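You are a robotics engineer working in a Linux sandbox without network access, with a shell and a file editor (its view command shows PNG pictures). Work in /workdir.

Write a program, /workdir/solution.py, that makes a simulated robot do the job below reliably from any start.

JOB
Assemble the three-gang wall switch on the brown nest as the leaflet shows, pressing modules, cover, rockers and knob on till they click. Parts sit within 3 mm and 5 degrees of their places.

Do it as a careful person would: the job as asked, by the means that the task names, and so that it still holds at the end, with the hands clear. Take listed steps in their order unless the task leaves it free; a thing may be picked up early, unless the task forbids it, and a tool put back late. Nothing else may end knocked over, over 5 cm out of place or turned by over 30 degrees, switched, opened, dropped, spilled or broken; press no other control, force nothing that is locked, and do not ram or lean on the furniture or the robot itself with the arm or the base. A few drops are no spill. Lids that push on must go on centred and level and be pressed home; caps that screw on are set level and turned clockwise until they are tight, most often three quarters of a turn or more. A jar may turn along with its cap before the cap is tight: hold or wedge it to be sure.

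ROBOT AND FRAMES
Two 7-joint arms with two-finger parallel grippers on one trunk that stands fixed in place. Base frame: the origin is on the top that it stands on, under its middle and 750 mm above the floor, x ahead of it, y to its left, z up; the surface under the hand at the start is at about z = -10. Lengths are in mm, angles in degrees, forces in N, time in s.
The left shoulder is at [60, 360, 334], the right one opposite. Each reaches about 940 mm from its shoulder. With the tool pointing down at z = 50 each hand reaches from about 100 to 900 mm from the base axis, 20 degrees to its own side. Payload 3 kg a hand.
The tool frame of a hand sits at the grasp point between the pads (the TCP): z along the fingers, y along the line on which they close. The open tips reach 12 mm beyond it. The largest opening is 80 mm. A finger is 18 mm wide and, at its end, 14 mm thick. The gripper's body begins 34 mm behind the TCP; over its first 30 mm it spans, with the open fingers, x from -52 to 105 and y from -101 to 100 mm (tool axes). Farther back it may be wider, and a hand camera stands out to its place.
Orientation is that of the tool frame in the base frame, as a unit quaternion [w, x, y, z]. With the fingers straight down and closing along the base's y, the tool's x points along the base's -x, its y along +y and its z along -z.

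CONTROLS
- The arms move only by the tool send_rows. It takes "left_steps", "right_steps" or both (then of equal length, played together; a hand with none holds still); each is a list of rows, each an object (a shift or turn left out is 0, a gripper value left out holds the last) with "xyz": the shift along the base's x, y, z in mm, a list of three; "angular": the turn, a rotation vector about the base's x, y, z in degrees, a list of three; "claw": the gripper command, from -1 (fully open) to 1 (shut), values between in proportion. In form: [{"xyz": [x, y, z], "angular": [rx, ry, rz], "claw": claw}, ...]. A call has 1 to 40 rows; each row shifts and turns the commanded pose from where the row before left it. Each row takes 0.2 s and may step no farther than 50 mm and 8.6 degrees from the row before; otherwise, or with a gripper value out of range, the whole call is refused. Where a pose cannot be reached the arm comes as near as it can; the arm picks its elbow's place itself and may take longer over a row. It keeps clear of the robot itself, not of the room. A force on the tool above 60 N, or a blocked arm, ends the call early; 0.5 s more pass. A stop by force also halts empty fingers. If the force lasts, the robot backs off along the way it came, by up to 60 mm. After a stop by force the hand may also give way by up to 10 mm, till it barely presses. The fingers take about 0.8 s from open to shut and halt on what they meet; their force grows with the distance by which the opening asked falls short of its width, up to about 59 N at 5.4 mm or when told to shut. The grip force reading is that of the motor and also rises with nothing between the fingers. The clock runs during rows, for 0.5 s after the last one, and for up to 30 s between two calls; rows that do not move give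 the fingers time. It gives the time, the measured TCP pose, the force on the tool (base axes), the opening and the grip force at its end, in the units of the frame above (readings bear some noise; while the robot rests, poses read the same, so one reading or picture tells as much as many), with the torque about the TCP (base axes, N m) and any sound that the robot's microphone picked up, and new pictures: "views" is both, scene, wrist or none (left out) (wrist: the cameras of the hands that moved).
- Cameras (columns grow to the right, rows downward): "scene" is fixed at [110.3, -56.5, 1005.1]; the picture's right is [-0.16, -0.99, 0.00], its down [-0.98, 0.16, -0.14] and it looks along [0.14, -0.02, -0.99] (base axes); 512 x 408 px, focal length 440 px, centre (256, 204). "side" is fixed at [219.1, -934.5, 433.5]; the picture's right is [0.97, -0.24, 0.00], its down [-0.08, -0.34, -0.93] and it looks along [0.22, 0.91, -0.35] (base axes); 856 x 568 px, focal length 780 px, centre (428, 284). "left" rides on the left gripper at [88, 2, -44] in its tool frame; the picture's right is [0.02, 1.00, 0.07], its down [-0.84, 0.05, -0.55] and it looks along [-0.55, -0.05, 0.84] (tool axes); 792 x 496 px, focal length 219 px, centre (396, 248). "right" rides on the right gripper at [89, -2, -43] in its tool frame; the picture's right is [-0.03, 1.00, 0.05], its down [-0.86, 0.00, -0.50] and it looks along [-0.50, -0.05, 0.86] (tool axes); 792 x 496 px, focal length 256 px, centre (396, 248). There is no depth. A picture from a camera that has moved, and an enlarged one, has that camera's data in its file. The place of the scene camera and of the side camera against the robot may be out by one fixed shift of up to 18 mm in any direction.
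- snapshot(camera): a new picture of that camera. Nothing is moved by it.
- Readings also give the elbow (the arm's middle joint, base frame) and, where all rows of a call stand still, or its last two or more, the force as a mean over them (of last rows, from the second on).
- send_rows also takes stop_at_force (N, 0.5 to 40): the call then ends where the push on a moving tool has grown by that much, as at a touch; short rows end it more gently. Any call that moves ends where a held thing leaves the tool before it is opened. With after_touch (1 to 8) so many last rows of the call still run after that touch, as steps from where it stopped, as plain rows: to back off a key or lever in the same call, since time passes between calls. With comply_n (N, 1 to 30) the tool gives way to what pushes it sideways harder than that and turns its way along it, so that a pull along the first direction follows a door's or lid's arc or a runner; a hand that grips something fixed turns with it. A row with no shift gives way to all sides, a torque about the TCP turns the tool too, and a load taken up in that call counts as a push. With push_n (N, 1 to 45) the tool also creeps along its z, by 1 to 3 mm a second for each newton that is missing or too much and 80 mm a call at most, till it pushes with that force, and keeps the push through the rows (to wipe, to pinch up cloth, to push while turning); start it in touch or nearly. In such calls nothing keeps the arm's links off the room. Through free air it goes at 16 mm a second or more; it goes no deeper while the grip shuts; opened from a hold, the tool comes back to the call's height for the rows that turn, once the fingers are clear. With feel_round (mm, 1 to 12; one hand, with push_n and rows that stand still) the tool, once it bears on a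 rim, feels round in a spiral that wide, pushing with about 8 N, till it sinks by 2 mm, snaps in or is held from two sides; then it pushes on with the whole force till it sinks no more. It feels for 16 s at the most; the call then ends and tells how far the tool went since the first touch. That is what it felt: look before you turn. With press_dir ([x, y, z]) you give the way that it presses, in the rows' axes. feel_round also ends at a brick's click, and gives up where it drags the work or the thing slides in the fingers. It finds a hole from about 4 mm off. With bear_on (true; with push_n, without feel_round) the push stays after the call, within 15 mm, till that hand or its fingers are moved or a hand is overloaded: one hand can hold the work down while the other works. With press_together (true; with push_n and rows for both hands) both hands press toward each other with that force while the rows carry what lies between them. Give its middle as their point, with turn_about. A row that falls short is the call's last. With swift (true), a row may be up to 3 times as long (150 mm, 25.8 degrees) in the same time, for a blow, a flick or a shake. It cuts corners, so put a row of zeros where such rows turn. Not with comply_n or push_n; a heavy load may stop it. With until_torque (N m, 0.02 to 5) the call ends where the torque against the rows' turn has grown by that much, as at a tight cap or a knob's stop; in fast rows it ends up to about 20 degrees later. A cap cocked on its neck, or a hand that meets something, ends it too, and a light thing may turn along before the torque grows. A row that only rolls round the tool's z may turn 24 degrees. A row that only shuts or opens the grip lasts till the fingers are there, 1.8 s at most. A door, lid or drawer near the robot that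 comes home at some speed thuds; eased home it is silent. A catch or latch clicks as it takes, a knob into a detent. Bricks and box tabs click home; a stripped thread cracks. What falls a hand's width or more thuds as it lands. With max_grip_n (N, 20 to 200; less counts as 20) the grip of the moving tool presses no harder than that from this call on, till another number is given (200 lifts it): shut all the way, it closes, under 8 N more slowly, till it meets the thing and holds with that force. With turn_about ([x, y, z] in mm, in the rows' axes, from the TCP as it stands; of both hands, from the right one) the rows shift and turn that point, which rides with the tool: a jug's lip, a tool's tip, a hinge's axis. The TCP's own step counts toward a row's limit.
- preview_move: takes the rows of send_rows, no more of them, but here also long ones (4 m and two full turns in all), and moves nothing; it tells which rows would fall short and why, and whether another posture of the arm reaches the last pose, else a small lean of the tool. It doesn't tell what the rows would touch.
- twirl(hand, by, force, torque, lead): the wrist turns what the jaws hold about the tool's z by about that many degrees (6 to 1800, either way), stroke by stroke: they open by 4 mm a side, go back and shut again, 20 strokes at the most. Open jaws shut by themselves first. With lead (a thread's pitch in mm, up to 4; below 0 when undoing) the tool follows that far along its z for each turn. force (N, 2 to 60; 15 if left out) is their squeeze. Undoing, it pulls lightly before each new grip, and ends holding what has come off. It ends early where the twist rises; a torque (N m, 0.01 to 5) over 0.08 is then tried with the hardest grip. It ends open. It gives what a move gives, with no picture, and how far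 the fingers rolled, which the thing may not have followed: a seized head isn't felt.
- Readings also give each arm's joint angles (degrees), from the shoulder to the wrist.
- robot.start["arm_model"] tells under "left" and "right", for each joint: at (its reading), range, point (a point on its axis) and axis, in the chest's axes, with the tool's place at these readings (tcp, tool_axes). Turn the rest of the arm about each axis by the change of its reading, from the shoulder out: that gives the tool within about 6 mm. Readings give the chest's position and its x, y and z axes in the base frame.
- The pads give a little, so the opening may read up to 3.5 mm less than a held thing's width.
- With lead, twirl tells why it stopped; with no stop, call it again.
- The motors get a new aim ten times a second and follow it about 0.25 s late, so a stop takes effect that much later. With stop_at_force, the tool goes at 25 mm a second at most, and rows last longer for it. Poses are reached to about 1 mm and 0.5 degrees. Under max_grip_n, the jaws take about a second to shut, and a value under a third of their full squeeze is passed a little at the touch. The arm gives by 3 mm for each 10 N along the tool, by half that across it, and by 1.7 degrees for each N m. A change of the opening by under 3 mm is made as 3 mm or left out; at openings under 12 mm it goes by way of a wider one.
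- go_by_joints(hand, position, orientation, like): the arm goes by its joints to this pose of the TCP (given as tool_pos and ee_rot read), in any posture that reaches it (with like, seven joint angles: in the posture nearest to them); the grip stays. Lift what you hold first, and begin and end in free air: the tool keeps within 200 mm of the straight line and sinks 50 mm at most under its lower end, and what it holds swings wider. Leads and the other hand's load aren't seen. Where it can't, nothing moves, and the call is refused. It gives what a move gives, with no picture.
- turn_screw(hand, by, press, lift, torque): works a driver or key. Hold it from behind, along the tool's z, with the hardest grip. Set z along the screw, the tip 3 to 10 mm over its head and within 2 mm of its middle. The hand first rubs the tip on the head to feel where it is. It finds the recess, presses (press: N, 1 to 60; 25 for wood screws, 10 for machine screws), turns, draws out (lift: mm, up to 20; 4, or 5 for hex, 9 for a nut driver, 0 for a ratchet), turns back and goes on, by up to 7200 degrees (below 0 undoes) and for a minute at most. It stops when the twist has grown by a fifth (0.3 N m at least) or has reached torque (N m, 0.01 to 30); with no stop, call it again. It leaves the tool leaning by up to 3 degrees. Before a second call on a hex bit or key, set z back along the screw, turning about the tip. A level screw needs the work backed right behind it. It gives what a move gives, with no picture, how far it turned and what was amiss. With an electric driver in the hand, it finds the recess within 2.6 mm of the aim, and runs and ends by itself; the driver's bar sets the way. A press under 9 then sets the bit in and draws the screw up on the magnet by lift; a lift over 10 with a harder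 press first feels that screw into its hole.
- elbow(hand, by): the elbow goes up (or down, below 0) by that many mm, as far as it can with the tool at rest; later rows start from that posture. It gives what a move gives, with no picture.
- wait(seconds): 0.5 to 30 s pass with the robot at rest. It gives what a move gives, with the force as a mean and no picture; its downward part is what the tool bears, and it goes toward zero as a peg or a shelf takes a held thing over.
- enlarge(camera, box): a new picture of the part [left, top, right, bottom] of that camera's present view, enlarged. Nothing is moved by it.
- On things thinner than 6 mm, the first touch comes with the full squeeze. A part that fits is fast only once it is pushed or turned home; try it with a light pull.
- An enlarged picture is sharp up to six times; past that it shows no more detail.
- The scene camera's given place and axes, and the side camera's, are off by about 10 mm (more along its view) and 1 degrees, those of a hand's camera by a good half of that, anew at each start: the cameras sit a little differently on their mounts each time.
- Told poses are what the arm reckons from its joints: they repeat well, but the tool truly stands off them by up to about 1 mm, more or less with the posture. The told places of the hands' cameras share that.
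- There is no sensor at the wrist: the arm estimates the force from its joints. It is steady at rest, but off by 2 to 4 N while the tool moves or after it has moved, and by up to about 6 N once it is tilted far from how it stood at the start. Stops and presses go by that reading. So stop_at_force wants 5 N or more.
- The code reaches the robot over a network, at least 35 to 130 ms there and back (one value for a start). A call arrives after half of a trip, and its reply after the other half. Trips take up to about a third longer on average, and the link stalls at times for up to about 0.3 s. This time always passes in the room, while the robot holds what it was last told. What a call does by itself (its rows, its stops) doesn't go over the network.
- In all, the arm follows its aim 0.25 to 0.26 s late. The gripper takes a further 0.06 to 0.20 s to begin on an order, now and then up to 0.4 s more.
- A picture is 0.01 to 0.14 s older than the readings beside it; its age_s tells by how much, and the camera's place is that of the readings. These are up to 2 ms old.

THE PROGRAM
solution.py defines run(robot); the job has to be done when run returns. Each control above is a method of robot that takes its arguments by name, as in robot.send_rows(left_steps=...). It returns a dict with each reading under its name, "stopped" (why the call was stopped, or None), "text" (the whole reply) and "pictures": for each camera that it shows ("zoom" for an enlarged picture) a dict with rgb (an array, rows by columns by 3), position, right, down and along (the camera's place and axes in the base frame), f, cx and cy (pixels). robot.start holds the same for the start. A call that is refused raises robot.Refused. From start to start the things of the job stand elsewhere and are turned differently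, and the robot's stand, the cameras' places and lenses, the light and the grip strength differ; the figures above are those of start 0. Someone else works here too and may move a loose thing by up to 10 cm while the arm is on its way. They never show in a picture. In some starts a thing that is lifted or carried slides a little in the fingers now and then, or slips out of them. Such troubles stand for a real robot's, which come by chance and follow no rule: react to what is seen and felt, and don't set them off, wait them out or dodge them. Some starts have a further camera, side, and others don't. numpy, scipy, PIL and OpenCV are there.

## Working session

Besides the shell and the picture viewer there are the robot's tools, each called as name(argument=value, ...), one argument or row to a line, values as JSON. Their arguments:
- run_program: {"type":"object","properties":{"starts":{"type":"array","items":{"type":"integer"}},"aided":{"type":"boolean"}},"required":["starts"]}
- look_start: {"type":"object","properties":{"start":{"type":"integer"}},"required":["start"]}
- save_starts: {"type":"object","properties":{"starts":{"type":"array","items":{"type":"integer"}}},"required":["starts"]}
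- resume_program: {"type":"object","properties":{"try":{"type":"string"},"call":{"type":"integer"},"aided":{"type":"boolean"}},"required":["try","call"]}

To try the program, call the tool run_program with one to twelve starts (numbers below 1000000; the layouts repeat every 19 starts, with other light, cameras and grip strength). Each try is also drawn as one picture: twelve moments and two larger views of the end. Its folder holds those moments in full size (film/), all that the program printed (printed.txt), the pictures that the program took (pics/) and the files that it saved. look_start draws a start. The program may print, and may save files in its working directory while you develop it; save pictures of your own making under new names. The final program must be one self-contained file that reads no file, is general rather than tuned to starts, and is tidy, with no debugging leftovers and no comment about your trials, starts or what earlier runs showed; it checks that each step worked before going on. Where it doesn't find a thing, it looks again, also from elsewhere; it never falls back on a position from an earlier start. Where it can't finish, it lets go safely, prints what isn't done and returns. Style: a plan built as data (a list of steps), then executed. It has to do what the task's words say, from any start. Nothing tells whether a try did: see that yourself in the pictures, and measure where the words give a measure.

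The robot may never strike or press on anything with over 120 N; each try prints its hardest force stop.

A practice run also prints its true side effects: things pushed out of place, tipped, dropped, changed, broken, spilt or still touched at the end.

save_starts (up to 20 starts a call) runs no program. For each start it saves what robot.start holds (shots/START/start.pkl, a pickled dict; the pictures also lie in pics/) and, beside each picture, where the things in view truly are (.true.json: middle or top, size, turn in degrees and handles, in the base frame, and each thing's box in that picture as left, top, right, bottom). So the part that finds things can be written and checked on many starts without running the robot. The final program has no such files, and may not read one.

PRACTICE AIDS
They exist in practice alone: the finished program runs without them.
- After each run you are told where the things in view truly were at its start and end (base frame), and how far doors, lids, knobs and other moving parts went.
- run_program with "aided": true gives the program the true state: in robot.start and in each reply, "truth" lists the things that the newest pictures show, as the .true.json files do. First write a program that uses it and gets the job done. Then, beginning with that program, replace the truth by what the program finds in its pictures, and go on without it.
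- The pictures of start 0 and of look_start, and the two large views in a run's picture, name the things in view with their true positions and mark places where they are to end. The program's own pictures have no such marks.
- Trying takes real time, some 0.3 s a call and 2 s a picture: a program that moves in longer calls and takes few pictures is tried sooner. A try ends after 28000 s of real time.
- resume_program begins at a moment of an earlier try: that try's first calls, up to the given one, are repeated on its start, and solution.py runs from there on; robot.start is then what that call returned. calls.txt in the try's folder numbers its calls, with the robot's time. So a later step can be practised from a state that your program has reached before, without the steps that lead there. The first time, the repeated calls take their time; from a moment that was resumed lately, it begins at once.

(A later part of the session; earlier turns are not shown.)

run_program(
  starts=[1,3,4,5,6,8],
  aided=true,
)

```text
start 1: the program ran to its end; ended at 592 s after 368 calls; force stops 0; side effects: none; picture: runs/030_start1/film.png
truly, at the start (base frame, mm): grid frame middle [264.0, 208.0, 6.0], turned -87.0 degrees; light switch module middle [301.0, -232.0, 2.0], turned -170.0 degrees; dimmer module middle [531.0, -249.0, 2.0], turned 7.0 degrees; heater switch module middle [172.0, -296.0, 2.0], turned -30.0 degrees; cover frame middle [174.0, 33.0, -3.0], turned -50.0 degrees; white rocker middle [270.0, -68.0, -4.0], turned -19.0 degrees; red rocker middle [108.0, -131.0, -4.0], turned -78.0 degrees; dimmer knob middle [438.0, -195.0, -2.0], turned 125.0 degrees; boxed wall switch middle [691.0, -330.0, 90.0], turned -129.0 degrees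; boxed wall switch middle [693.0, -331.0, 50.0], turned -132.0 degrees; switch leaflet middle [569.0, 30.0, 123.0], turned -89.0 degrees; boxed wall switch middle [695.0, -333.0, 11.0], turned -135.0 degrees; switch bench bin middle [605.0, 427.0, 22.0], turned -71.0 degrees
truly, at the end (base frame, mm): grid frame middle [264.0, 208.0, 6.0], turned -87.0 degrees; light switch module middle [301.0, -232.0, 2.0], turned -170.0 degrees; dimmer module middle [531.0, -249.0, 2.0], turned 7.0 degrees; heater switch module middle [172.0, -296.0, 2.0], turned -30.0 degrees; cover frame middle [174.0, 33.0, -3.0], turned -50.0 degrees; white rocker middle [270.0, -68.0, -4.0], turned -19.0 degrees; red rocker middle [108.0, -131.0, -4.0], turned -78.0 degrees; dimmer knob middle [438.0, -195.0, -2.0], turned 125.0 degrees
ldh wkr table -8.3 size 0.832 !it is not where it was !Stopped because the grid frame was not found. Not fitted: cover frame, grid frame, dimmer module, heater module, light module, red rocker, knob, white | 897 s

start 3: the program ran to its end; ended at 871 s after 723 calls; force stops 1, the hardest at 60 N; side effects: none; picture: runs/030_start3/film.png
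truly, at the start (base frame, mm): grid frame middle [285.0, 180.0, 5.0], turned -89.0 degrees; light switch module middle [385.0, -210.0, 1.0], turned -162.0 degrees; dimmer module middle [267.0, -181.0, 1.0], turned 14.0 degrees; heater switch module middle [359.0, -117.0, 1.0], turned -12.0 degrees; cover frame middle [179.0, 111.0, -4.0], turned -116.0 degrees; white rocker middle [432.0, -143.0, -5.0], turned 162.0 degrees; red rocker middle [271.0, -374.0, -5.0], turned -48.0 degrees; dimmer knob middle [165.0, -208.0, -2.0], turned 32.0 degrees; boxed wall switch middle [676.0, -408.0, 93.0], turned -128.0 degrees; switch leaflet middle [644.0, 2.0, 123.0], turned -86.0 degrees; boxed wall switch middle [678.0, -410.0, 52.0], turned -131.0 degrees; boxed wall switch middle [679.0, -411.0, 11.0], turned -134.0 degrees; switch bench bin middle [623.0, 368.0, 21.0], turned -79.0 degrees
truly, at the end (base frame, mm): grid frame middle [347.0, 11.0, 25.0], turned -89.0 degrees; light switch module middle [347.0, 32.0, 23.0], turned 91.0 degrees; dimmer module middle [348.0, 11.0, 28.0], turned -89.0 degrees; heater switch module middle [348.0, -10.0, 23.0], turned 91.0 degrees; cover frame middle [347.0, 11.0, 29.0], turned -89.0 degrees; white rocker middle [347.0, 32.0, 36.0], turned 91.0 degrees; red rocker middle [348.0, -10.0, 36.0], turned -89.0 degrees; dimmer knob middle [348.0, 11.0, 43.0], turned 34.0 degrees
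ldh wkr table -9.1 size 0.921 grid:R dimm:R noswingx2 nogo !there is no way to carry it noswingx2 nogo dimm:R~ noswing nogo !there is no way to carry it dimm:R~ dimm:R noswingx2 snap28 heat:R~ heat:R snap38 ligh:R snap36 cove:R snap11 red :R noswingx2 nogo !there is no way to carry it noswingx2 nogo red :R noswingx2 nogo !there is no way to carry it red :R noswingx2 nogo !there is no way to carry it red :R noswingx2 nogo !there is no way to carry it red :R noswing nogo !there is no way to carry it red :R noswingx2 nogo !there is no way to carry it noswingx2 nogo noswingx2 nogo red :L snap10 whit:L snap13 knob:L snap40 | 748 s

start 4: the program ran to its end; ended at 632 s after 447 calls; force stops 0; side effects: none; picture: runs/030_start4/film.png
truly, at the start (base frame, mm): grid frame middle [267.0, 53.0, 14.0], turned -85.0 degrees; light switch module middle [86.0, -87.0, 10.0], turned -115.0 degrees; dimmer module middle [365.0, -9.0, 10.0], turned 1.0 degrees; heater switch module middle [379.0, -259.0, 10.0], turned 87.0 degrees; cover frame middle [387.0, 90.0, 4.0], turned 50.0 degrees; white rocker middle [434.0, -110.0, 4.0], turned -143.0 degrees; red rocker middle [178.0, -157.0, 4.0], turned 137.0 degrees; dimmer knob middle [299.0, -391.0, 6.0], turned 168.0 degrees; switch leaflet middle [629.0, -59.0, 132.0], turned -90.0 degrees; switch bench bin middle [561.0, 278.0, 29.0], turned -140.0 degrees; boxed wall switch middle [701.0, -418.0, 90.0], turned -140.0 degrees; boxed wall switch middle [702.0, -420.0, 54.0], turned -143.0 degrees; boxed wall switch middle [703.0, -422.0, 17.0], turned -146.0 degrees
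truly, at the end (base frame, mm): grid frame middle [267.0, 53.0, 14.0], turned -85.0 degrees; light switch module middle [86.0, -87.0, 10.0], turned -115.0 degrees; dimmer module middle [365.0, -9.0, 10.0], turned 1.0 degrees; heater switch module middle [379.0, -259.0, 10.0], turned 87.0 degrees; cover frame middle [387.0, 90.0, 4.0], turned 50.0 degrees; white rocker middle [434.0, -110.0, 4.0], turned -143.0 degrees; red rocker middle [178.0, -157.0, 4.0], turned 137.0 degrees; dimmer knob middle [299.0, -391.0, 6.0], turned 168.0 degrees
ldh wkr table -0.9 size 0.866 !it is not where it was !Stopped because the grid frame was not found. Not fitted: cover frame, grid frame, dimmer module, heater module, light module, red rocker, knob, white | 1016 s

start 5: the program ran to its end; ended at 612 s after 429 calls; force stops 0; side effects: none; picture: runs/030_start5/film.png
truly, at the start (base frame, mm): grid frame middle [282.0, 128.0, 14.0], turned -90.0 degrees; light switch module middle [359.0, -324.0, 9.0], turned -70.0 degrees; dimmer module middle [280.0, -135.0, 10.0], turned -158.0 degrees; heater switch module middle [233.0, -88.0, 9.0], turned -67.0 degrees; cover frame middle [469.0, 213.0, 4.0], turned 101.0 degrees; white rocker middle [464.0, -257.0, 3.0], turned 154.0 degrees; red rocker middle [449.0, -333.0, 3.0], turned 133.0 degrees; dimmer knob middle [494.0, -111.0, 6.0], turned -156.0 degrees; switch leaflet middle [628.0, -110.0, 137.0], turned -91.0 degrees; boxed wall switch middle [664.0, -467.0, 97.0], turned -72.0 degrees; switch bench bin middle [626.0, 302.0, 29.0], turned -65.0 degrees; boxed wall switch middle [666.0, -467.0, 58.0], turned -75.0 degrees; boxed wall switch middle [668.0, -466.0, 19.0], turned -78.0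 degrees
truly, at the end (base frame, mm): grid frame middle [282.0, 128.0, 14.0], turned -90.0 degrees; light switch module middle [359.0, -324.0, 9.0], turned -70.0 degrees; dimmer module middle [280.0, -135.0, 10.0], turned -158.0 degrees; heater switch module middle [233.0, -88.0, 9.0], turned -67.0 degrees; cover frame middle [469.0, 213.0, 4.0], turned 101.0 degrees; white rocker middle [464.0, -257.0, 3.0], turned 154.0 degrees; red rocker middle [449.0, -333.0, 3.0], turned 133.0 degrees; dimmer knob middle [494.0, -111.0, 6.0], turned -156.0 degrees
ldh wkr table -0.9 size 0.845 noswing !it is not where it was !Stopped because the grid frame was not found. Not fitted: cover frame, grid frame, dimmer module, heater module, light module, red rocker, knob, white | 965 s

start 6: the program ran to its end; ended at 617 s after 454 calls; force stops 0; side effects: none; picture: runs/030_start6/film.png
truly, at the start (base frame, mm): grid frame middle [207.0, 181.0, 5.0], turned -84.0 degrees; light switch module middle [180.0, -111.0, 1.0], turned -88.0 degrees; dimmer module middle [394.0, -204.0, 1.0], turned -23.0 degrees; heater switch module middle [249.0, -358.0, 1.0], turned 154.0 degrees; cover frame middle [356.0, 150.0, -4.0], turned -169.0 degrees; white rocker middle [307.0, -266.0, -5.0], turned 148.0 degrees; red rocker middle [79.0, -187.0, -5.0], turned 9.0 degrees; dimmer knob middle [172.0, 18.0, -3.0], turned -74.0 degrees; boxed wall switch middle [602.0, -418.0, 85.0], turned -112.0 degrees; switch leaflet middle [557.0, -55.0, 125.0], turned -93.0 degrees; boxed wall switch middle [604.0, -419.0, 47.0], turned -115.0 degrees; switch bench bin middle [606.0, 342.0, 20.0], turned -100.0 degrees; boxed wall switch middle [606.0, -420.0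, 9.0], turned -118.0 degrees
truly, at the end (base frame, mm): grid frame middle [207.0, 181.0, 5.0], turned -84.0 degrees; light switch module middle [180.0, -111.0, 1.0], turned -88.0 degrees; dimmer module middle [394.0, -204.0, 1.0], turned -23.0 degrees; heater switch module middle [249.0, -358.0, 1.0], turned 154.0 degrees; cover frame middle [356.0, 150.0, -4.0], turned -169.0 degrees; white rocker middle [307.0, -266.0, -5.0], turned 148.0 degrees; red rocker middle [79.0, -187.0, -5.0], turned 9.0 degrees; dimmer knob middle [172.0, 18.0, -3.0], turned -74.0 degrees
ldh wkr table -10.4 size 0.909 !it is not where it was !Stopped because the grid frame was not found. Not fitted: cover frame, grid frame, dimmer module, heater module, light module, red rocker, knob, white | 972 s

start 8: the program ran to its end; ended at 742 s after 532 calls; force stops 0; side effects: none; picture: runs/030_start8/film.png
truly, at the start (base frame, mm): grid frame middle [290.0, 150.0, 13.0], turned -87.0 degrees; light switch module middle [255.0, -178.0, 9.0], turned -3.0 degrees; dimmer module middle [378.0, -241.0, 9.0], turned -113.0 degrees; heater switch module middle [282.0, -325.0, 9.0], turned -123.0 degrees; cover frame middle [419.0, 130.0, 4.0], turned -128.0 degrees; white rocker middle [447.0, -90.0, 3.0], turned -71.0 degrees; red rocker middle [433.0, -368.0, 3.0], turned 64.0 degrees; dimmer knob middle [217.0, -58.0, 5.0], turned 29.0 degrees; switch leaflet middle [649.0, -31.0, 141.0], turned -89.0 degrees; boxed wall switch middle [655.0, -386.0, 92.0], turned -99.0 degrees; boxed wall switch middle [657.0, -386.0, 54.0], turned -102.0 degrees; switch bench bin middle [636.0, 350.0, 29.0], turned -88.0 degrees; boxed wall switch middle [659.0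, -386.0, 17.0], turned -105.0 degrees; strip leaflet middle [979.0, 11.0, 141.0], turned 93.0 degrees
truly, at the end (base frame, mm): grid frame middle [290.0, 150.0, 13.0], turned -87.0 degrees; light switch module middle [255.0, -178.0, 9.0], turned -3.0 degrees; dimmer module middle [378.0, -241.0, 9.0], turned -113.0 degrees; heater switch module middle [282.0, -325.0, 9.0], turned -123.0 degrees; cover frame middle [419.0, 130.0, 4.0], turned -128.0 degrees; white rocker middle [447.0, -90.0, 3.0], turned -71.0 degrees; red rocker middle [433.0, -368.0, 3.0], turned 64.0 degrees; dimmer knob middle [217.0, -58.0, 5.0], turned 29.0 degrees
ldh wkr table -1.0 size 0.834 noswing !it is not where it was !Stopped because the grid frame was not found. Not fitted: cover frame, grid frame, dimmer module, heater module, light module, red rocker, knob, white | 1121 s
```

```bash
cd /workdir && grep -E "judge.*nest" runs/030_start1/debug.txt | cut -c1-140; grep -E -B2 -A3 "NOSWING" runs/030_start3/debug.txt | sed -E 's/ +/ /g; s/F \[[^]]*\]//' | cut -c1-150 | head -48; grep -c "" runs/030_start3/calls.txt; grep -i -m6 "refus" runs/030_start3/calls.txt | cut -c1-400
```

```text
  35   judge recognise nest v15 0.60 fit#11 q0.68 [328.6  24.   21.7] yaw-266.8 tilt0.0 d [-1.8 -6.   0. ]
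  38   judge find_things nest v16 0.00 fit#12 q0.39 [325.3  24.7  21.7] yaw-86.8 tilt0.0 d [-3.3  0.7  0. ]
 138 send r 2 t132 [261.8, -181.2, 6.4]  w 44.4 
 139 send r 3 t134 [261.1, -182.8, 56.5]  w 44.4 
 140 NOSWING right [[ 4. 5. 30. 165. -137. 14. -205.]
 [ 65. 33. -1. 97. -25. 111. -22.]]
 141 send r 3 t135 [262.0, -182.0, 106.7]  w 44.4 
 141 NOSWING right [[ -12. -11. 46. 167. -130. -1. -209.]
 [ 65. 46. -1. 95. -24. 101. -17.]]
 141 NOGO right [348.9 14.6 32. ] yaw-269 tilt66
 141 PRINT dimmer module: there is no way to carry it; trying again
 142 send r 1 t136 [262.2, -182.0, 121.6]  w 44.4 
 142 NOSWING right [[ -15. -16. 49. 167. -131. -7. -206.]
 [ 26. 14. 11. 162. -146. 19. -192.]]
 143 send r 3 t137 [262.2, -181.4, 172.3]  w 44.4 
 143 NOSWING right [[ -17. -32. 49. 165. -131. -23. -205.]
 [ 26. 5. 9. 165. -139. 12. -201.]]
 144 NOGO right [ 262. -181.9 6.4] yaw14 tilt-21
 151 send r 40 {'stop_at_force': 9} t146 [262.7, -182.1, 91.4]  w 44.4 q [ -27 -7 63 165 -139 2 -199] 
--
 180 send r 2 t180 [266.1, -181.5, 5.2]  w 44.4 
 182 send r 2 t181 [266.8, -181.6, 30.1]  w 44.4 
 182 NOSWING right [[ 40. 13. -15. 169. -63. -4. -105.]
 [ 28. -20. 0. 130. 0. 70. -95.]
 [ 59. 40. -0. 112. -0. 28. -31.]]
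 182 NOGO right [373. 160. 4.5] yaw90 tilt0
--
 225 send r 2 t230 [285.1, -92.5, 6.1]  w 44.4 
 227 send r 3 t232 [285.1, -92.9, 56.5]  w 44.4 
 227 NOSWING right [[ 46. 12. 6. 152. -24. 36. -195.]
 [ 29. 5. 10. 153. 117. 53. 22.]]
 229 send r 3 t233 [286.4, -92.8, 106.6]  w 44.4 
 229 NOSWING right [[ 45. 3. 9. 153. -19. 43. -200.]
 [ 28. 15. 9. 150. 120. 55. 13.]]
 232 send r 6 t235 [286.4, -92.3, 257.5]  w 44.4 
 243 go_b r 0 {'hand': 'right', 'position': [349.0635920201241, 5.562024318168596, 182.34056501853286], 'orientation': [-0.3877724835241672, 0.5888965
--
 502 send r 2 t534 [271.6, -375.3, 3.9]  w 43.8 
 503 send r 3 t536 [271.4, -375.5, 54.5]  w 43.8 
 503 NOSWING right [[-26. 12. 37. 163. 134. -10. 105.]
 [ 50. 13. 1. 146. -0. 21. -41.]]
 504 send r 3 t537 [272.6, -375.6, 104.9]  w 43.8 
 505 NOSWING right [[-71. 6. 72. 159. 164. -20. 65.]
 [ 50. 11. 1. 147. -0. 22. -41.]]
 505 NOGO right [348.7 -12.6 45. ] yaw-268 tilt0
 505 PRINT red rocker: there is no way to carry it; trying again
 506 send r 1 t538 [272.1, -375.5, 119.7]  w 43.8 
 506 NOSWING right [[-100. 6. 102. 159. 164. -23. 64.]
 [ 2. -20. 0. 130. 0. 70. 64.]
 [ -15. 19. -4. 159. -142. -2. -8.]]
699
```

```bash
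cd /workdir && ls && wc -l src/*.py z_debug.py && cat src/e_chain.py src/f_hand.py
```

```text
dev.py
devlib.py
dl.sh
e1.py
ed.py
exp1.py
exp2.py
exp3.py
exp4.py
exp5.py
exp6.py
exp7.py
exp8.py
lv.py
mk.sh
mkx.sh
mont.py
off.py
pics
pm.py
runs
shots
showlog.py
sim.py
solution.py
src
src_v1
start0
t1.py
t2.py
t_col.py
t_finger.py
t_finger2.py
t_parts.py
t_parts2.py
t_parts3.py
t_parts4.py
t_static.py
v
x_common.py
x_hand.py
z_debug.py
   207 src/a_geom.py
   194 src/b_shapes.py
   200 src/c_fit.py
    92 src/d_colour.py
    95 src/e_chain.py
   206 src/f_hand.py
   112 src/g_bench.py
   264 src/h_plan.py
   251 src/i_scout.py
   314 src/j_job.py
    57 z_debug.py
  1992 total
# ----------------------------------------------------------------------------------------------
# The arms' joints
# ----------------------------------------------------------------------------------------------

ARM_RADIUS = 58


def dot(a, b):
    return (a * b).sum(-1, keepdims=True)


def angle_about(axis, a, b):
    return np.arctan2(dot(axis, np.cross(a, b)), dot(a, b))


class Chain:
    """The kinematics of one arm. All methods work on many postures (rows of seven angles) at once."""

    def __init__(self, model, chest):
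        self.at = np.array(model["at"])
        self.low, self.high = np.array(model["range"]).T
        self.points, self.axes = apply(chest, model["point"]), np.array(model["axis"]) @ chest[:3, :3].T
        self.axes /= norm(self.axes)[:, None]
        self.tool = chest @ frame(model["tcp"], model["tool_axes"])
        self.skews = np.cross(np.eye(3), self.axes[:, None])

    def state(self, postures):
        """The tool's pose, and a point on each joint's axis with that axis."""
        angles = np.radians(postures - self.at)[..., None, None]
        links = np.zeros((len(postures), 7, 4, 4)) + np.eye(4)
        links[..., :3, :3] += np.sin(angles) * self.skews + (1 - np.cos(angles)) * (self.skews @ self.skews)
        links[..., :3, 3] = self.points - (links[..., :3, :3] @ self.points[..., None])[..., 0]
        for joint in range(1, 7):
            links[:, joint] = links[:, joint - 1] @ links[:, joint]
        points, axes = ((links[..., :3, :3] @ each[..., None])[..., 0] for each in (self.points, self.axes))
        return links[:, 6] @ self.tool, points + links[..., :3, 3], axes

    def bulk(self, postures):
        """The tool's pose, the middles of balls that fill the arm from elbow to wrist, and the elbow's axis."""
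        tools, points, axes = self.state(postures)
        elbow, wrist = points[:, 3], points[:, 4]
        balls = [*np.linspace(elbow, wrist, 6), *(elbow + side * axes[:, 3] for side in (-55, 55)),
                 *(wrist + side * axes[:, 5] for side in (-60, 60))]
        return tools, np.stack(balls, 1), axes[:, 3]

    def margins(self, postures):
        """How far each joint stays from its limits."""
        return np.minimum(postures - self.low, self.high - postures)

    def follow(self, posture, goal):
        """The posture near the given one that puts the tool at a nearby goal, or None."""
        for _ in range(8):
            (tool,), (points,), (axes,) = self.state(posture[None])
            error = np.concatenate([goal[:3, 3] - tool[:3, 3], 200 * np.radians(turn_between(tool, goal))])
            if norm(error) < 0.5:
                return posture
            rates = np.hstack([np.cross(axes, tool[:3, 3] - points), 200 * axes])
            used = rates * np.clip(self.margins(posture) / 6, 0.02, 1)[:, None]
            change = used @ np.linalg.solve(rates.T @ used + 16 * np.eye(6), error)
            posture = np.clip(posture + np.degrees(change), self.low, self.high)
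        return None

    def solve(self, goals):
        """Postures, one for each step of the last joint and each bend of the wrist, that put the tool at the goals.

        Returns them with the indices of their goals.
        """
        (tool,), (points,), (axes,) = self.state(np.array([[0, 0, 0, 90, 0, 90, 0]]))
        senses = np.sign(axes.sum(1)) * [1, 1, 1, 1, 1, 1, -1]
        upper, fore, last = np.diff([*points[1::2], tool[:3, 3]], axis=0) @ [1j, 0, 1]
        choices = lattice(np.radians(np.arange(self.low[6] + 3, self.high[6], 5)), [-1, 1]).reshape(-1, 2)
        roll, branch = senses[6] * choices[:, :1], choices[:, 1:]
        x, y, z, tcp = (goals[:, None, :3, column] for column in range(4))
        outward = np.sin(roll) * y - np.cos(roll) * x
        reach = tcp - last.imag * outward + last.real * z - points[1]
        with np.errstate(invalid="ignore"):
            fold = np.arccos((dot(reach, reach) - abs(upper) ** 2 - abs(fore) ** 2) / (2 * abs(upper * fore)))
            elbow = fold + np.angle(1j * upper / fore)
            ahead = (upper * np.exp(-1j * elbow) - 1j * fore).real
            seen = dot(reach, outward) - 1j * dot(reach, z)
            bend = np.angle(seen * np.exp(1j * branch * np.arccos(ahead / abs(seen))))
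        forearm = np.cos(bend) * outward - np.sin(bend) * z
        hinge = np.cross(reach, forearm)
        hinge /= norm(hinge)[..., None]
        arm = np.cos(elbow) * forearm - np.sin(elbow) * np.cross(hinge, forearm)
        _, left, up = np.eye(3)
        pivot = np.cross(up, arm) * np.sign(dot(hinge, np.cross(up, arm)))
        pivot /= norm(pivot)[..., None] + 1e-12
        postures = senses * np.degrees(np.concatenate(np.broadcast_arrays(
            angle_about(up, left, pivot), angle_about(pivot, up, arm), angle_about(arm, pivot, hinge), elbow,
            angle_about(forearm, hinge, np.cross(outward, z)), bend + np.pi / 2, roll), -1))
        possible = self.margins(postures).min(-1) > 2
        return postures[possible], np.nonzero(possible)[0]


# ----------------------------------------------------------------------------------------------
# The hands and their cameras
# ----------------------------------------------------------------------------------------------

TIP, PAD_MIDDLE = 11.94, 3.25


class Trouble(Exception):
    """Something did not go as planned."""


class Link:
    """The robot's controls, its latest readings and the number of clicks that it has heard."""

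    def __init__(self, robot):
        self.robot, self.readings, self.clicks = robot, dict(robot.start), 0

    def call(self, control, **arguments):
        try:
            reply = getattr(self.robot, control)(**arguments)
        except self.robot.Refused as refusal:
            raise Trouble(f"{control} was refused: {refusal}") from refusal
        self.readings.update(reply)
        self.clicks += any(sound in str(reply.get("heard")) for sound in ("snap", "click"))
        return reply


def camera_pose(picture):
    return frame(picture["position"], [picture[axis] for axis in ("right", "down", "along")])


def finger_poses(opening):
    return [turn(z=yaw) @ shift(y=opening / 2) for yaw in (0, 180)]


def finger_points(opening):
    tip = lattice(np.linspace(-8.7, 8.7, 7), np.linspace(0, 14.36, 6), [TIP]).reshape(-1, 3)
    points = np.vstack([tip, FINGER.points, FINGER.edge_samples[0][::7], KNUCKLE.points])
    return np.vstack([apply(pose, points) for pose in finger_poses(opening)])


def row(a, b):
    return {"xyz": (b[:3, 3] - a[:3, 3]).tolist(), "angular": turn_between(a, b).tolist()}


def apart(a, b):
    """How far two poses lie apart, a degree counting as a millimetre."""
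    return max(norm(a[:3, 3] - b[:3, 3]), norm(turn_between(a, b)))


class Hand:
    def __init__(self, link, side):
        self.link, self.side = link, side
        start = link.readings
        self.chain = Chain(start["arm_model"][side], frame(start["chest position"], start["chest axes"]))
        self.shoulder = self.chain.points[0]
        outward = np.sign(self.shoulder[1])
        self.parking = pointing(self.shoulder + [190, 260 * outward, 46], 45 * outward)
        self.lens = start["pictures"][side]
        self.told_mount = self.mount = inv(self.pose) @ camera_pose(self.lens)
        self.casts, self.mat = {side: 0.0, "zoom": 0.0}, None
        self.shunned = []   # tool poses that did not work out

    def reading(self, name):
        return np.array(self.link.readings[f"{self.side}_{name}"])

    @property
    def pose(self):
        return frame(self.reading("tool_pos"), Rotation.from_quat(np.roll(self.reading("ee_rot"), -1)).as_matrix().T)

    @property
    def opening(self):
        return float(self.reading("width"))

    def send(self, rows, **options):
        """Plays the rows and tells why they were stopped, if they were."""
        for first in range(0, len(rows), 40):
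            reply = self.link.call("send_rows", **{f"{self.side}_steps": rows[first:first + 40]}, **options)
            if reply["stopped"]:
                return reply["stopped"]
        return None

    def rows(self, poses, pace):
        rows = []
        for a, b in itertools.pairwise([self.pose, *poses]):
            count = int(max(norm(b[:3, 3] - a[:3, 3]) / pace, norm(turn_between(a, b)) / 8.4)) + 1
            rows += [row(a, blend(a, b, 1 / count))] * count
        return rows

    def move(self, *poses, pace=35, within=2.0):
        """Goes through the poses in free air and comes to rest at the last one."""
        stopped = self.send(self.rows(poses, pace) + [{}])
        for _ in range(3):
            if stopped or apart(self.pose, poses[-1]) <= within:
                break
            stopped = self.send(self.rows(poses[-1:], pace))
        if stopped:
            raise Trouble(stopped)
        if apart(self.pose, poses[-1]) > within + 2:
            raise Trouble(f"the {self.side} hand fell short of its aim")

    def line_up(self, pose, points, within):
        """Corrects the hand till these points of the tool frame stand right over where the pose has them."""
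        for tolerance in np.linspace(within, 2.2 * within, 12):
            if norm((apply(pose, points) - apply(self.pose, points))[:, :2]).max() < tolerance:
                return
            self.send([row(self.pose, blend(self.pose, shift(z=self.pose[2, 3] - pose[2, 3]) @ pose, 0.8))])

    def feel_toward(self, poses, pace, force):
        """Goes through the poses till the push has grown by that force; tells whether it touched."""
        return self.send(self.rows(poses, pace), stop_at_force=force) is not None

    def push_down(self, force, floor, drag=0.0):
        """Goes down slowly, yielding sideways, till something clicks or the push or the height is reached.

        drag: a level shift to make as soon as the tool bears on something.
        """
        clicks, at_rest, push = self.link.clicks, self.reading("ft_force"), np.zeros(3)
        for _ in range(40):
            if self.link.clicks > clicks or push[2] > force or self.pose[2, 3] < floor + 0.5:
                return
            aside = 0.06 * push[:2] * (push[2] > 8)
            if push[2] > 4:
                aside, drag = aside + drag, 0.0
            if self.send([{"xyz": (np.append(aside, max(floor - self.pose[2, 3], -1.6)) / 4).tolist()}] * 4):
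                return
            push = self.reading("ft_force") - at_rest

    def rise(self, height):
        self.send(self.rows([shift(z=height) @ self.pose], 20))

    def swing(self, postures):
        """Goes straight up to the first posture and by its joints through the others. Tells whether it could."""
        tools = self.chain.state(postures)[0]
        if apart(self.pose, tools[0]) > 10:
            self.move(tools[0], within=np.inf)
        if apart(self.pose, tools[0]) > 15:
            return False
        for posture, tool in zip(postures[1:], tools[1:]):
            quaternion = np.roll(Rotation.from_matrix(tool[:3, :3]).as_quat(), 1)
            try:
                reply = self.link.call("go_by_joints", hand=self.side, position=tool[:3, 3].tolist(),
                                       orientation=quaternion.tolist(), like=posture.tolist())
            except Trouble:
                return False
            if reply["stopped"]:
                raise Trouble(reply["stopped"])
        return True

    def can_reach(self, pose):
        preview = self.link.call("preview_move", **{f"{self.side}_steps": self.rows([pose], 30)})
        return "every row is in reach" in preview["text"]

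    def set_opening(self, opening):
        if abs(opening - self.opening) > 1:
            self.send([{"claw": float(np.clip(1 - opening / 40, -1, 1))}, {}], max_grip_n=30)

    def view(self, picture, tool, cast=0.0):
        screens = [(shape, tool @ pose) for pose in finger_poses(self.opening) for shape in (FINGER, KNUCKLE)]
        return View(picture["rgb"], tool @ self.mount, picture["f"], (picture["cx"] - 0.5, picture["cy"] - 0.5),
                    screens + [(PALM, tool)], cast, self.mat)

    def look(self, points=None, margin=0.0):
        """A new view from the hand's camera, enlarged to these points and a margin if they are given."""
        if points is None:
            name, reply = self.side, self.link.call("snapshot", camera=self.side)
        else:
            whole = self.view(self.lens, self.pose)
            pixels = whole.project(np.vstack([points + margin * way for way in (*np.eye(3), *-np.eye(3))]))
            pixels = np.clip(pixels, 0, whole.size)
            half = whole.size / 2 * np.clip((np.ptp(pixels, axis=0) / whole.size).max(), 1 / 6, 1)
            centre = np.clip((pixels.min(0) + pixels.max(0)) / 2, half, whole.size - half)
            corners = np.concatenate([centre - half, centre + half]).round().astype(int).tolist()
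            name, reply = "zoom", self.link.call("enlarge", camera=self.side, box=corners)
        picture = reply["pictures"][name]
        return self.view(picture, camera_pose(picture) @ inv(self.told_mount), self.casts[name])

    def calibrate(self):
        """Finds how the camera truly sits, and its colour cast, from the fingers seen against the mat."""
        sights = []
        for opening, groups in ((80, (slice(0, 1), slice(1, 2))), (30, (slice(0, 2),))):
            self.set_opening(opening)
            fingers = finger_poses(self.opening)
            for group in groups:
                view = self.look(np.vstack([apply(self.pose @ pose, FINGER.points) for pose in fingers[group]]), 14)
                view.pose, view.screens = np.eye(4), []
                sights += [(view, FINGER, lambda by, pose=pose: inv(nudge(self.told_mount, by)) @ pose)
                           for pose in fingers]
        correction, quality = align(sights, (14, 14, 14, 1.2, 1.2, 1.2, 0), 14)
        if quality < 0.45:
            return False
        self.mount = nudge(self.told_mount, correction)
        whole, part = self.look(), sights[-1][0]
        part.pose = whole.pose
        pixels = lattice(*(np.arange(0.0, length, 3) for length in whole.size)).reshape(-1, 2)
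        white = np.any([render(whole, FINGER, self.pose @ pose, pixels) > 0 for pose in fingers], 0)
        whole.cast = np.median(whole.tones(pixels[white]), 0)
        tones = whole.tones(pixels)
        mat = np.median(tones[(tones[:, 0] < -0.15) & (tones[:, 0] + tones[:, 1] < -0.25)], 0)
        whole.cast[2] += mat[2]
        same_pixels = whole.project(part.pose[:3, 3] + part.rays(pixels))
        self.casts = {self.side: whole.cast, "zoom": np.median(part.tones(pixels) - whole.tones(same_pixels), 0)}
        self.mat = mat[:2]
        return True
```

```bash
cd /workdir && cat src/g_bench.py src/h_plan.py
```

```text
# ----------------------------------------------------------------------------------------------
# What is known of the bench
# ----------------------------------------------------------------------------------------------

CELL, COARSE, VOXEL = 2, 4, 8
LOW = 30    # the relief has tall things only up to this height
MAP_CORNER = np.array([-240, -1040])
MAP_PLACES = MAP_CORNER + CELL * lattice(np.arange(600) + 0.5, np.arange(1040) + 0.5)
COARSE_PLACES = MAP_PLACES[COARSE // 2::COARSE, COARSE // 2::COARSE]


def map_cells(points):
    cells = ((points[..., :2] - MAP_CORNER) / CELL).astype(int)
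    return tuple(cells[..., axis].clip(0, MAP_PLACES.shape[axis] - 1) for axis in (0, 1))


def raise_map(heights, shape, pose):
    window = tuple(slice(cells.min(), cells.max() + 1) for cells in map_cells(apply(pose, shape.points)))
    tops = shape.heights(pose, MAP_PLACES[window].reshape(-1, 2))
    heights[window] = np.maximum(heights[window], tops.reshape(heights[window].shape))


class Relief:
    """How high things reach over each spot of the bench."""

    def __init__(self, heights):
        self.maps = {0: heights}

    def headroom(self, points, margin):
        """How far the lowest of each set of points stays over all that stands within a margin of it."""
        if margin not in self.maps:
            self.maps[margin] = cv2.dilate(self.maps[0], disc(margin / CELL))
        return (points[..., 2] - self.maps[margin][map_cells(points)]).min(-1)


class Bench:
    def __init__(self, hands):
        self.things = make_things()
        self.nest = self.things["nest"]
        self.stand = Thing("stand", stand_shape())
        self.leaflet = Thing("leaflet", leaflet_shape())
        self.table, self.size = -10.0, 0.98
        self.robot_parts = [(POST, np.eye(4))] + [(ARM_BASE, shift(*hand.shoulder[:2])) for hand in hands]
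        self.plates = [(ARM_PLATE, shift(*hand.shoulder[:2])) for hand in hands]
        self.keep_off = [((0, 0), 0, 500, 36)]  # upright capsules: place, low end, high end and radius
        self.keep_off += [(hand.shoulder[:2], low, hand.shoulder[2], radius)
                          for hand in hands for low, radius in ((0, 90), (hand.shoulder[2], 115))]
        self.bare = np.zeros(COARSE_PLACES.shape[:2], bool)
        self.ground = self.distances = None

    def fixtures(self):
        return self.robot_parts + ([] if self.leaflet.pose is None else [(EASEL, self.leaflet.pose)])

    def small_things(self, but=None):
        return [(thing.shape, thing.pose) for thing in (*self.things.values(), self.stand)
                if thing.pose is not None and thing is not but]

    def facing_front(self, pose):
        return max(pose, pose @ turn(z=180), key=lambda each: each[:3, 1] @ self.leaflet.pose[:3, 1])

    def note_bare_mat(self, view):
        pixels = view.project(np.insert(COARSE_PLACES, 2, self.table, -1))
        bare = (likeness(view, pixels)["mat"] > 0.6) & unexplained(view, pixels)
        self.bare |= ndimage.binary_opening(bare, np.ones((3, 3)))

    def map_ground(self):
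        """Maps what stays put. Whatever hides the mat and is not known counts as a stack of boxes."""
        ground = np.full(MAP_PLACES.shape[:2], self.table, np.float32)
        for shape, pose in self.fixtures():
            raise_map(ground, shape, pose)
        self.ground = ground
        heights = self.relief().maps[0]
        for shape, pose in self.plates:
            raise_map(heights, shape, shift(z=20) @ pose)
        known = heights[::COARSE, ::COARSE] > self.table + 1
        clutter = ndimage.binary_opening(~self.bare & ~ndimage.binary_dilation(known, disc(3)), disc(2))
        clutter = ndimage.binary_dilation(clutter, disc(2)) & ~self.bare & ~known
        ground[clutter.repeat(COARSE, 0).repeat(COARSE, 1)] = self.table + 135
        self.ground = np.minimum(ground, np.float32(self.table + LOW))
        levels = VOXEL * np.arange(0.5, 80)
        air = ground[COARSE // 2::COARSE, COARSE // 2::COARSE, None] < np.maximum(levels, self.table + 1)
        self.distances = VOXEL * (ndimage.distance_transform_edt(air) - 0.5)
        for place, low, high, radius in self.keep_off:
            gaps = np.hypot(norm(COARSE_PLACES - place)[..., None], levels - levels.clip(low, high))
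            self.distances = np.minimum(self.distances, gaps - radius)

    def room(self, points, radius=0):
        """How far each set of balls stays from all tall things and, if they have a radius, over all low ones."""
        voxels = np.moveaxis((points - [*MAP_CORNER, 0]) / VOXEL - 0.5, -1, 0)
        gaps = ndimage.map_coordinates(self.distances, voxels, order=1, mode="nearest")
        return (np.minimum(gaps, points[..., 2] - self.table - 20) if radius else gaps).min(-1) - radius

    def relief(self, but=None):
        heights = self.ground.copy()
        for shape, pose in self.small_things(but):
            raise_map(heights, shape, pose)
        return Relief(heights)

    def free_spots(self, part, count):
        """Some places on the bare mat, between the part and the nest, where it can be set down."""
        rise = self.relief(part).maps[0][::COARSE, ::COARSE] - self.table
        room = VOXEL * ndimage.distance_transform_edt(rise < 1)
        cost = (0.15 * norm(COARSE_PLACES - part.last_place[:2]) + 0.2 * norm(COARSE_PLACES - self.nest.middle[:2])
                + 0.2 * norm(COARSE_PLACES - [360, 0]) + 1.5 * np.maximum(220 - self.distances[..., 15], 0))
        cost[room < part.shape.radius + 32] = np.inf
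        spots = []
        while len(spots) < count and np.isfinite(cost.min()):
            spots.append(COARSE_PLACES[np.unravel_index(cost.argmin(), cost.shape)])
            cost[norm(COARSE_PLACES - spots[-1]) < 130] = np.inf
        return spots


# ----------------------------------------------------------------------------------------------
# Ways through free air
# ----------------------------------------------------------------------------------------------


def crowding(room):
    return np.where(room > 5, 2 * np.clip(1 - room / 35, 0, 1) ** 2, np.inf)


class Arms:
    """Both hands, of which one works while the other is parked."""

    def __init__(self, link):
        self.left, self.right = self.hands = [Hand(link, side) for side in ("left", "right")]
        self.bench = Bench(self.hands)
        self.active = self.right

    def stances(self, hand, tools):
        """Postures for these tool poses, the index of each one's pose, and how awkward each is."""
        postures, indices = hand.chain.solve(tools)
        _, balls, hinges = hand.chain.bulk(postures)
        cramp = 4 * (np.clip(1 - hand.chain.margins(postures) / 18, 0, 1) ** 2).sum(1)
        twist = 1.5 * hinges[:, 2] ** 2 + (postures[:, 4] / 160) ** 2
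        return postures, indices, cramp + twist + crowding(self.bench.room(balls, ARM_RADIUS))

    def strain(self, hand, tools, relief):
        """How awkward each tool pose is for a hand: 0 if it is easy, infinite if it cannot be taken."""
        costs, body = np.full(len(tools), np.inf), apply_each(tools, HAND_POINTS)
        free = np.flatnonzero(relief.headroom(body, 6) > 4)
        _, indices, efforts = self.stances(hand, tools[free])
        np.minimum.at(costs, free[indices], efforts)
        costs[free] += crowding(self.bench.room(body[free]))
        for pose in hand.shunned:
            costs += 6 * (np.abs((tools - pose) * [60, 60, 60, 1]).max((1, 2)) < 10)
        return costs

    def room(self, hand, postures):
        tools, balls, _ = hand.chain.bulk(postures)
        return np.minimum(self.bench.room(apply_each(tools, HAND_POINTS)), self.bench.room(balls, ARM_RADIUS))

    def ladder(self, hand, posture, least):
        """The postures through which an arm passes as its tool goes straight up, from the least height on."""
        rungs, (tool,) = [], hand.chain.state(posture[None])[0]
        room = min(self.room(hand, posture[None])[0] - 3, 5)
        for height in np.arange(least % 25, least + 330, 25):
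            posture = hand.chain.follow(posture, shift(z=height) @ tool)
            if posture is None or self.room(hand, posture[None])[0] < room:
                break
            rungs += [tuple(posture)] if height > least - 1 else []
        return rungs

    def way(self, hand, start, pose, above, tips, lift=0):
        """Postures between which the arm can swing, from straight over a posture to straight over a pose; or None.

        tips: points on the fingers and on what they hold.
        """
        relief, body = self.bench.relief(), np.vstack([HAND_POINTS, tips])

        @cache
        def free(a, b):
            span = np.abs(np.subtract(a, b)).max()
            postures = np.linspace(a, b, int(span / 2.5) + 3)
            tools = hand.chain.state(postures)[0]
            path = tools[:, :3, 3]
            stray = norm(path[:, None] - np.linspace(path[0], path[-1], 20)).min(1).max()
            arch = np.minimum(8 + span * (0.5 - np.abs(np.linspace(-0.5, 0.5, len(path)))), 35)
            if stray > 180 or path[:, 2].min() < path[[0, -1], 2].min() - 40:
                return False
            room = self.room(hand, postures)
            return (np.all(relief.headroom(apply_each(tools, body), 10) > arch)
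                    and np.all(room > np.minimum(arch + room[[0, -1]].min() - 14, 18)))

        goals, _, efforts = self.stances(hand, pose[None])
        ups, random = self.ladder(hand, start, lift), np.random.default_rng(0)
        for goal in goals[np.argsort(efforts)[:np.isfinite(efforts).sum()][:12:3]]:
            ends = sorted(itertools.product(enumerate(ups), enumerate(self.ladder(hand, goal, max(above, lift)))),
                          key=lambda pair: pair[0][0] + pair[1][0])
            easy = [((each[0] + each[2]).clip(-99, 99), -20, 0, 130, 0, 70, each[6]) for each in (start, goal)]
            others = random.normal((start + goal + sum(np.array(easy))) / 4, 25, (30, 7))
            others = map(tuple, others[hand.chain.margins(others).min(1) > 5])
            for stops, ((_, up), (_, down)) in itertools.product(((), *zip(easy), easy, *zip(others)), ends):
                if all(itertools.starmap(free, itertools.pairwise((up, *stops, down)))):
                    return np.array([up, *stops, down])
        return None

    def go(self, hand, pose, above=0.0, load=()):
        """Takes a hand to so far above a pose to which it can then go straight down. Tells whether it got there."""
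        tips = np.vstack([finger_points(hand.opening), *load])
        for lift in (0, 50, 150):
            way = self.way(hand, hand.reading("joint angles"), pose, above, tips, lift)
            if way is None:
                break
            if hand is not self.active:
                self.park()
                self.active = hand
            if hand.swing(way) and hand.can_reach(pose):
                hand.move(shift(z=above) @ pose)
                return True
        hand.shunned.append(pose)
        return False

    def park(self):
        if not self.go(self.active, self.active.parking):
            raise Trouble(f"the {self.active.side} hand finds no way out")

    def go_to_any(self, poses, costs=0.0, above=0.0):
        """Takes the handiest hand to so far above the best of these poses and returns that pose's index."""
        relief = self.bench.relief()
        table = np.array([self.strain(hand, np.array(poses), relief) + costs + 1.5 * (hand is not self.active)
                          + [apart(hand.pose, pose) / 400 for pose in poses] for hand in self.hands])
        for side, index in zip(*np.unravel_index(np.argsort(table, None)[:8], table.shape)):
            if np.isfinite(table[side, index]) and self.go(self.hands[side], poses[index], above):
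                return index
        raise Trouble("neither hand can get there")


# ----------------------------------------------------------------------------------------------
# Choosing grips and moves
# ----------------------------------------------------------------------------------------------

PLAY, LOOK_HEIGHT, AWKWARD = 3.0, 38, 6
TILTS = (-27, -24, -21, -12, 0, 12, 24, 36, 48)


@dataclass(eq=False)
class Grip:
    hold: np.ndarray    # the tool's pose in the part's frame
    width: float
    bite: float         # how far the fingertips reach below the middle of the faces
    cost: float


@dataclass(eq=False)
class Move:
    hand: Hand
    grip: Grip
    take: np.ndarray    # the tool's pose where it grips
    goal: np.ndarray    # the part's pose where it is put
    cost: float
    to_seat: bool = False


def grips(part, pose, relief):
    """The grips in which the fingers get around a part that lies at this pose."""
    found = []
    for pinch in part.pinches:
        point, axis = apply(pose, pinch.point), rigid(pose)[:3, :3] @ pinch.axis
        if abs(axis[2]) > 0.45:
            continue
        width = pinch.width * size_of(pose)
        fingers = np.vstack([finger_points(width), finger_points(width + 2 * PLAY)])
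        down = axis[2] * axis - [0, 0, 1]
        for across, tilt in itertools.product((axis, -axis), TILTS):
            lean = turn(y=tilt) @ shift(z=-PAD_MIDDLE)
            tool = frame(point, [np.cross(across, down), across, down]) @ lean
            depth = apply(lean, fingers)[:, 2].max()
            bite = min(pinch.bite, depth, depth + relief.headroom(apply(tool, fingers), 2) - 0.9)
            tool = shift(z=depth - bite) @ tool
            own = apply(inv(tool) @ pose, part.shape.edge_samples[0][::2])
            beside = np.column_stack([own[:, 0], np.abs(own[:, 1]) - width / 2 - PLAY, own[:, 2]])
            if bite > 0.8 and all(solid.distance(points).min() > 0 for shape, points in
                                  ((FINGER, beside), (KNUCKLE, beside), (PALM, own)) for solid in shape.solids):
                cost = pinch.cost + abs(tilt) / 30 + 2 * (1 - bite / min(pinch.bite, depth))
                found.append(Grip(inv(rigid(pose)) @ tool, width, bite, cost))
    return found


def release_gaps(tools, width, relief):
    """How far over these poses the fingers must stay to open freely."""
    fingers = np.vstack([finger_points(width + 2), finger_points(width + 2 * PLAY)])
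    return np.maximum(0.7 - relief.headroom(apply_each(tools, fingers), 0), 0)


def hover_height(part, goal, size, relief):
    """How far over its goal a part clears all that stands around that."""
    return max(-relief.headroom(apply(goal @ grow(size), part.shape.edge_samples[0]), 6), 0) + 13


def load_points(part, hold, size):
    return apply(inv(hold) @ grow(size), np.vstack([part.shape.points, part.shape.edge_samples[0][::6]]))


class Planner:
    """Finds moves for a part: straight to its seat, or else to where it can be gripped better."""

    def __init__(self, arms):
        self.arms, self.bench = arms, arms.bench
        self.tried = {part: [] for part in self.bench.things.values()}

    def moves(self, part, pose, options, goals, drop, relief):
        """The moves that take a part from a pose to one of the goals and let it fall no more than drop."""
        found, takes = [], rigid(pose) @ np.reshape([grip.hold for grip in options], (-1, 4, 4))
        for hand in self.arms.hands:
            for grip, take, effort in zip(options, takes, self.arms.strain(hand, takes, relief)):
                puts = goals @ grip.hold
                fair = (puts[:, 2, 2] < -0.3) & (np.abs(puts[:, 2, 1]) < 0.1)
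                if np.isinf(effort) or not fair.any():
                    continue
                puts = puts[fair]
                gaps = release_gaps(puts, grip.width, relief)
                puts[:, 2, 3] += gaps
                costs = effort + grip.cost + gaps / 5 + self.arms.strain(hand, puts, relief) + (1 + puts[:, 2, 2])
                costs += norm(puts[:, :3, 1] - take[:3, 1]) / 4
                found += [Move(hand, grip, take, goal, cost)
                          for goal, gap, cost in zip(goals[fair], gaps, costs) if gap <= drop and np.isfinite(cost)]
        return found

    def settled(self, part, pose):
        """The pose that a part takes when it is let go on the table at this one."""
        ups = np.array([attitude[2, :3] for x, y in part.rests for attitude in part.alike(turn(x=x, y=y))])
        up = pose[:3, :3] @ ups[np.argmax(ups @ pose[2, :3])]
        tip_over = turn(*Rotation.align_vectors([0, 0, 1], up)[0].as_rotvec(degrees=True))
        pose = rigid(pose) @ grow(self.bench.size)
        return part.shape.resting(tip_over @ pose, apply(pose, part.shape.middle), self.bench.table)

    def places_to_rest(self, part):
        """Poses on free spots of the table in which the part would stay, and be no less upright than now."""
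        bench, attitudes = self.bench, {}
        for (x, y), lean in itertools.product(part.rests, (0, -8, 8, -16, 16)):
            for rest in part.alike(turn(x=x, y=y))[::max(part.folds // 2, 1)]:
                if rest[2, 2] > max(rigid(part.pose)[2, 2] - 0.3, -0.5) or not lean:
                    attitudes[(*rest[2, :3].round(2), lean)] = turn(y=lean) @ rest @ grow(bench.size)
        choices = itertools.product(bench.free_spots(part, 4), range(0, 360, 45), attitudes.values())
        places = [rigid(part.shape.resting(turn(z=yaw) @ attitude, spot, bench.table)) for spot, yaw, attitude in choices]
        return np.reshape([place for place in places if part.folds > 1 or place[:3, 1] @ part.pose[:3, 1] > 0.5], (-1, 4, 4))

    def detours(self, part, options, seats, relief):
        """Moves that lay a part on the table as it has not lain before. Their costs include the way on from there."""
        by_goal, by_rest, grips_at_rest = {}, {}, {}
        for move in self.ranked(self.moves(part, part.pose, options, self.places_to_rest(part), 3, relief)):
            by_goal.setdefault(move.goal.tobytes(), []).append(move)
        for group in by_goal.values():
            rest = self.settled(part, group[0].goal)
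            up, place = tuple(rest[2, :3].round(1)), tuple(rest.round(1).flat)
            if up not in grips_at_rest:
                grips_at_rest[up] = grips(part, rest, relief)
            if place not in by_rest:
                onward = self.moves(part, rest, grips_at_rest[up], seats, part.drop, relief)
                by_rest[place] = (min([move.cost for move in onward], default=20 - 8 * rest[2, 2])
                                  + (apply(rest, part.shape.middle)[2] - self.bench.table) / 5
                                  + 20 * any(apart(rigid(rest), earlier) < 35 for earlier in self.tried[part]))
            for move in group:
                move.cost += by_rest[place] + norm(turn_between(group[0].goal, rigid(rest))) / 8
                yield move

    def ranked(self, moves):
        return sorted(moves, key=lambda move: move.cost + 0.8 * (move.hand is not self.arms.active))

    def next_move(self, part, seat):
        """Makes the way to the place over the part where the best move begins, and returns that move."""
        arms, relief, seats = self.arms, self.bench.relief(part), np.array(part.alike(seat))
        self.tried[part] += part.alike(rigid(part.pose))
        options, refused = grips(part, part.pose, relief), []
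        moves = [replace(move, to_seat=True) for move in self.moves(part, part.pose, options, seats, part.drop, relief)]
        if all(move.cost > AWKWARD for move in moves):
            moves += self.detours(part, options, seats, relief)
        for move in self.ranked(moves):
            if (move.hand, move.grip) not in refused:
                if arms.go(move.hand, move.take, LOOK_HEIGHT):
                    return move
                refused.append((move.hand, move.grip))
        raise Trouble("no hand can take it from where it lies")
```

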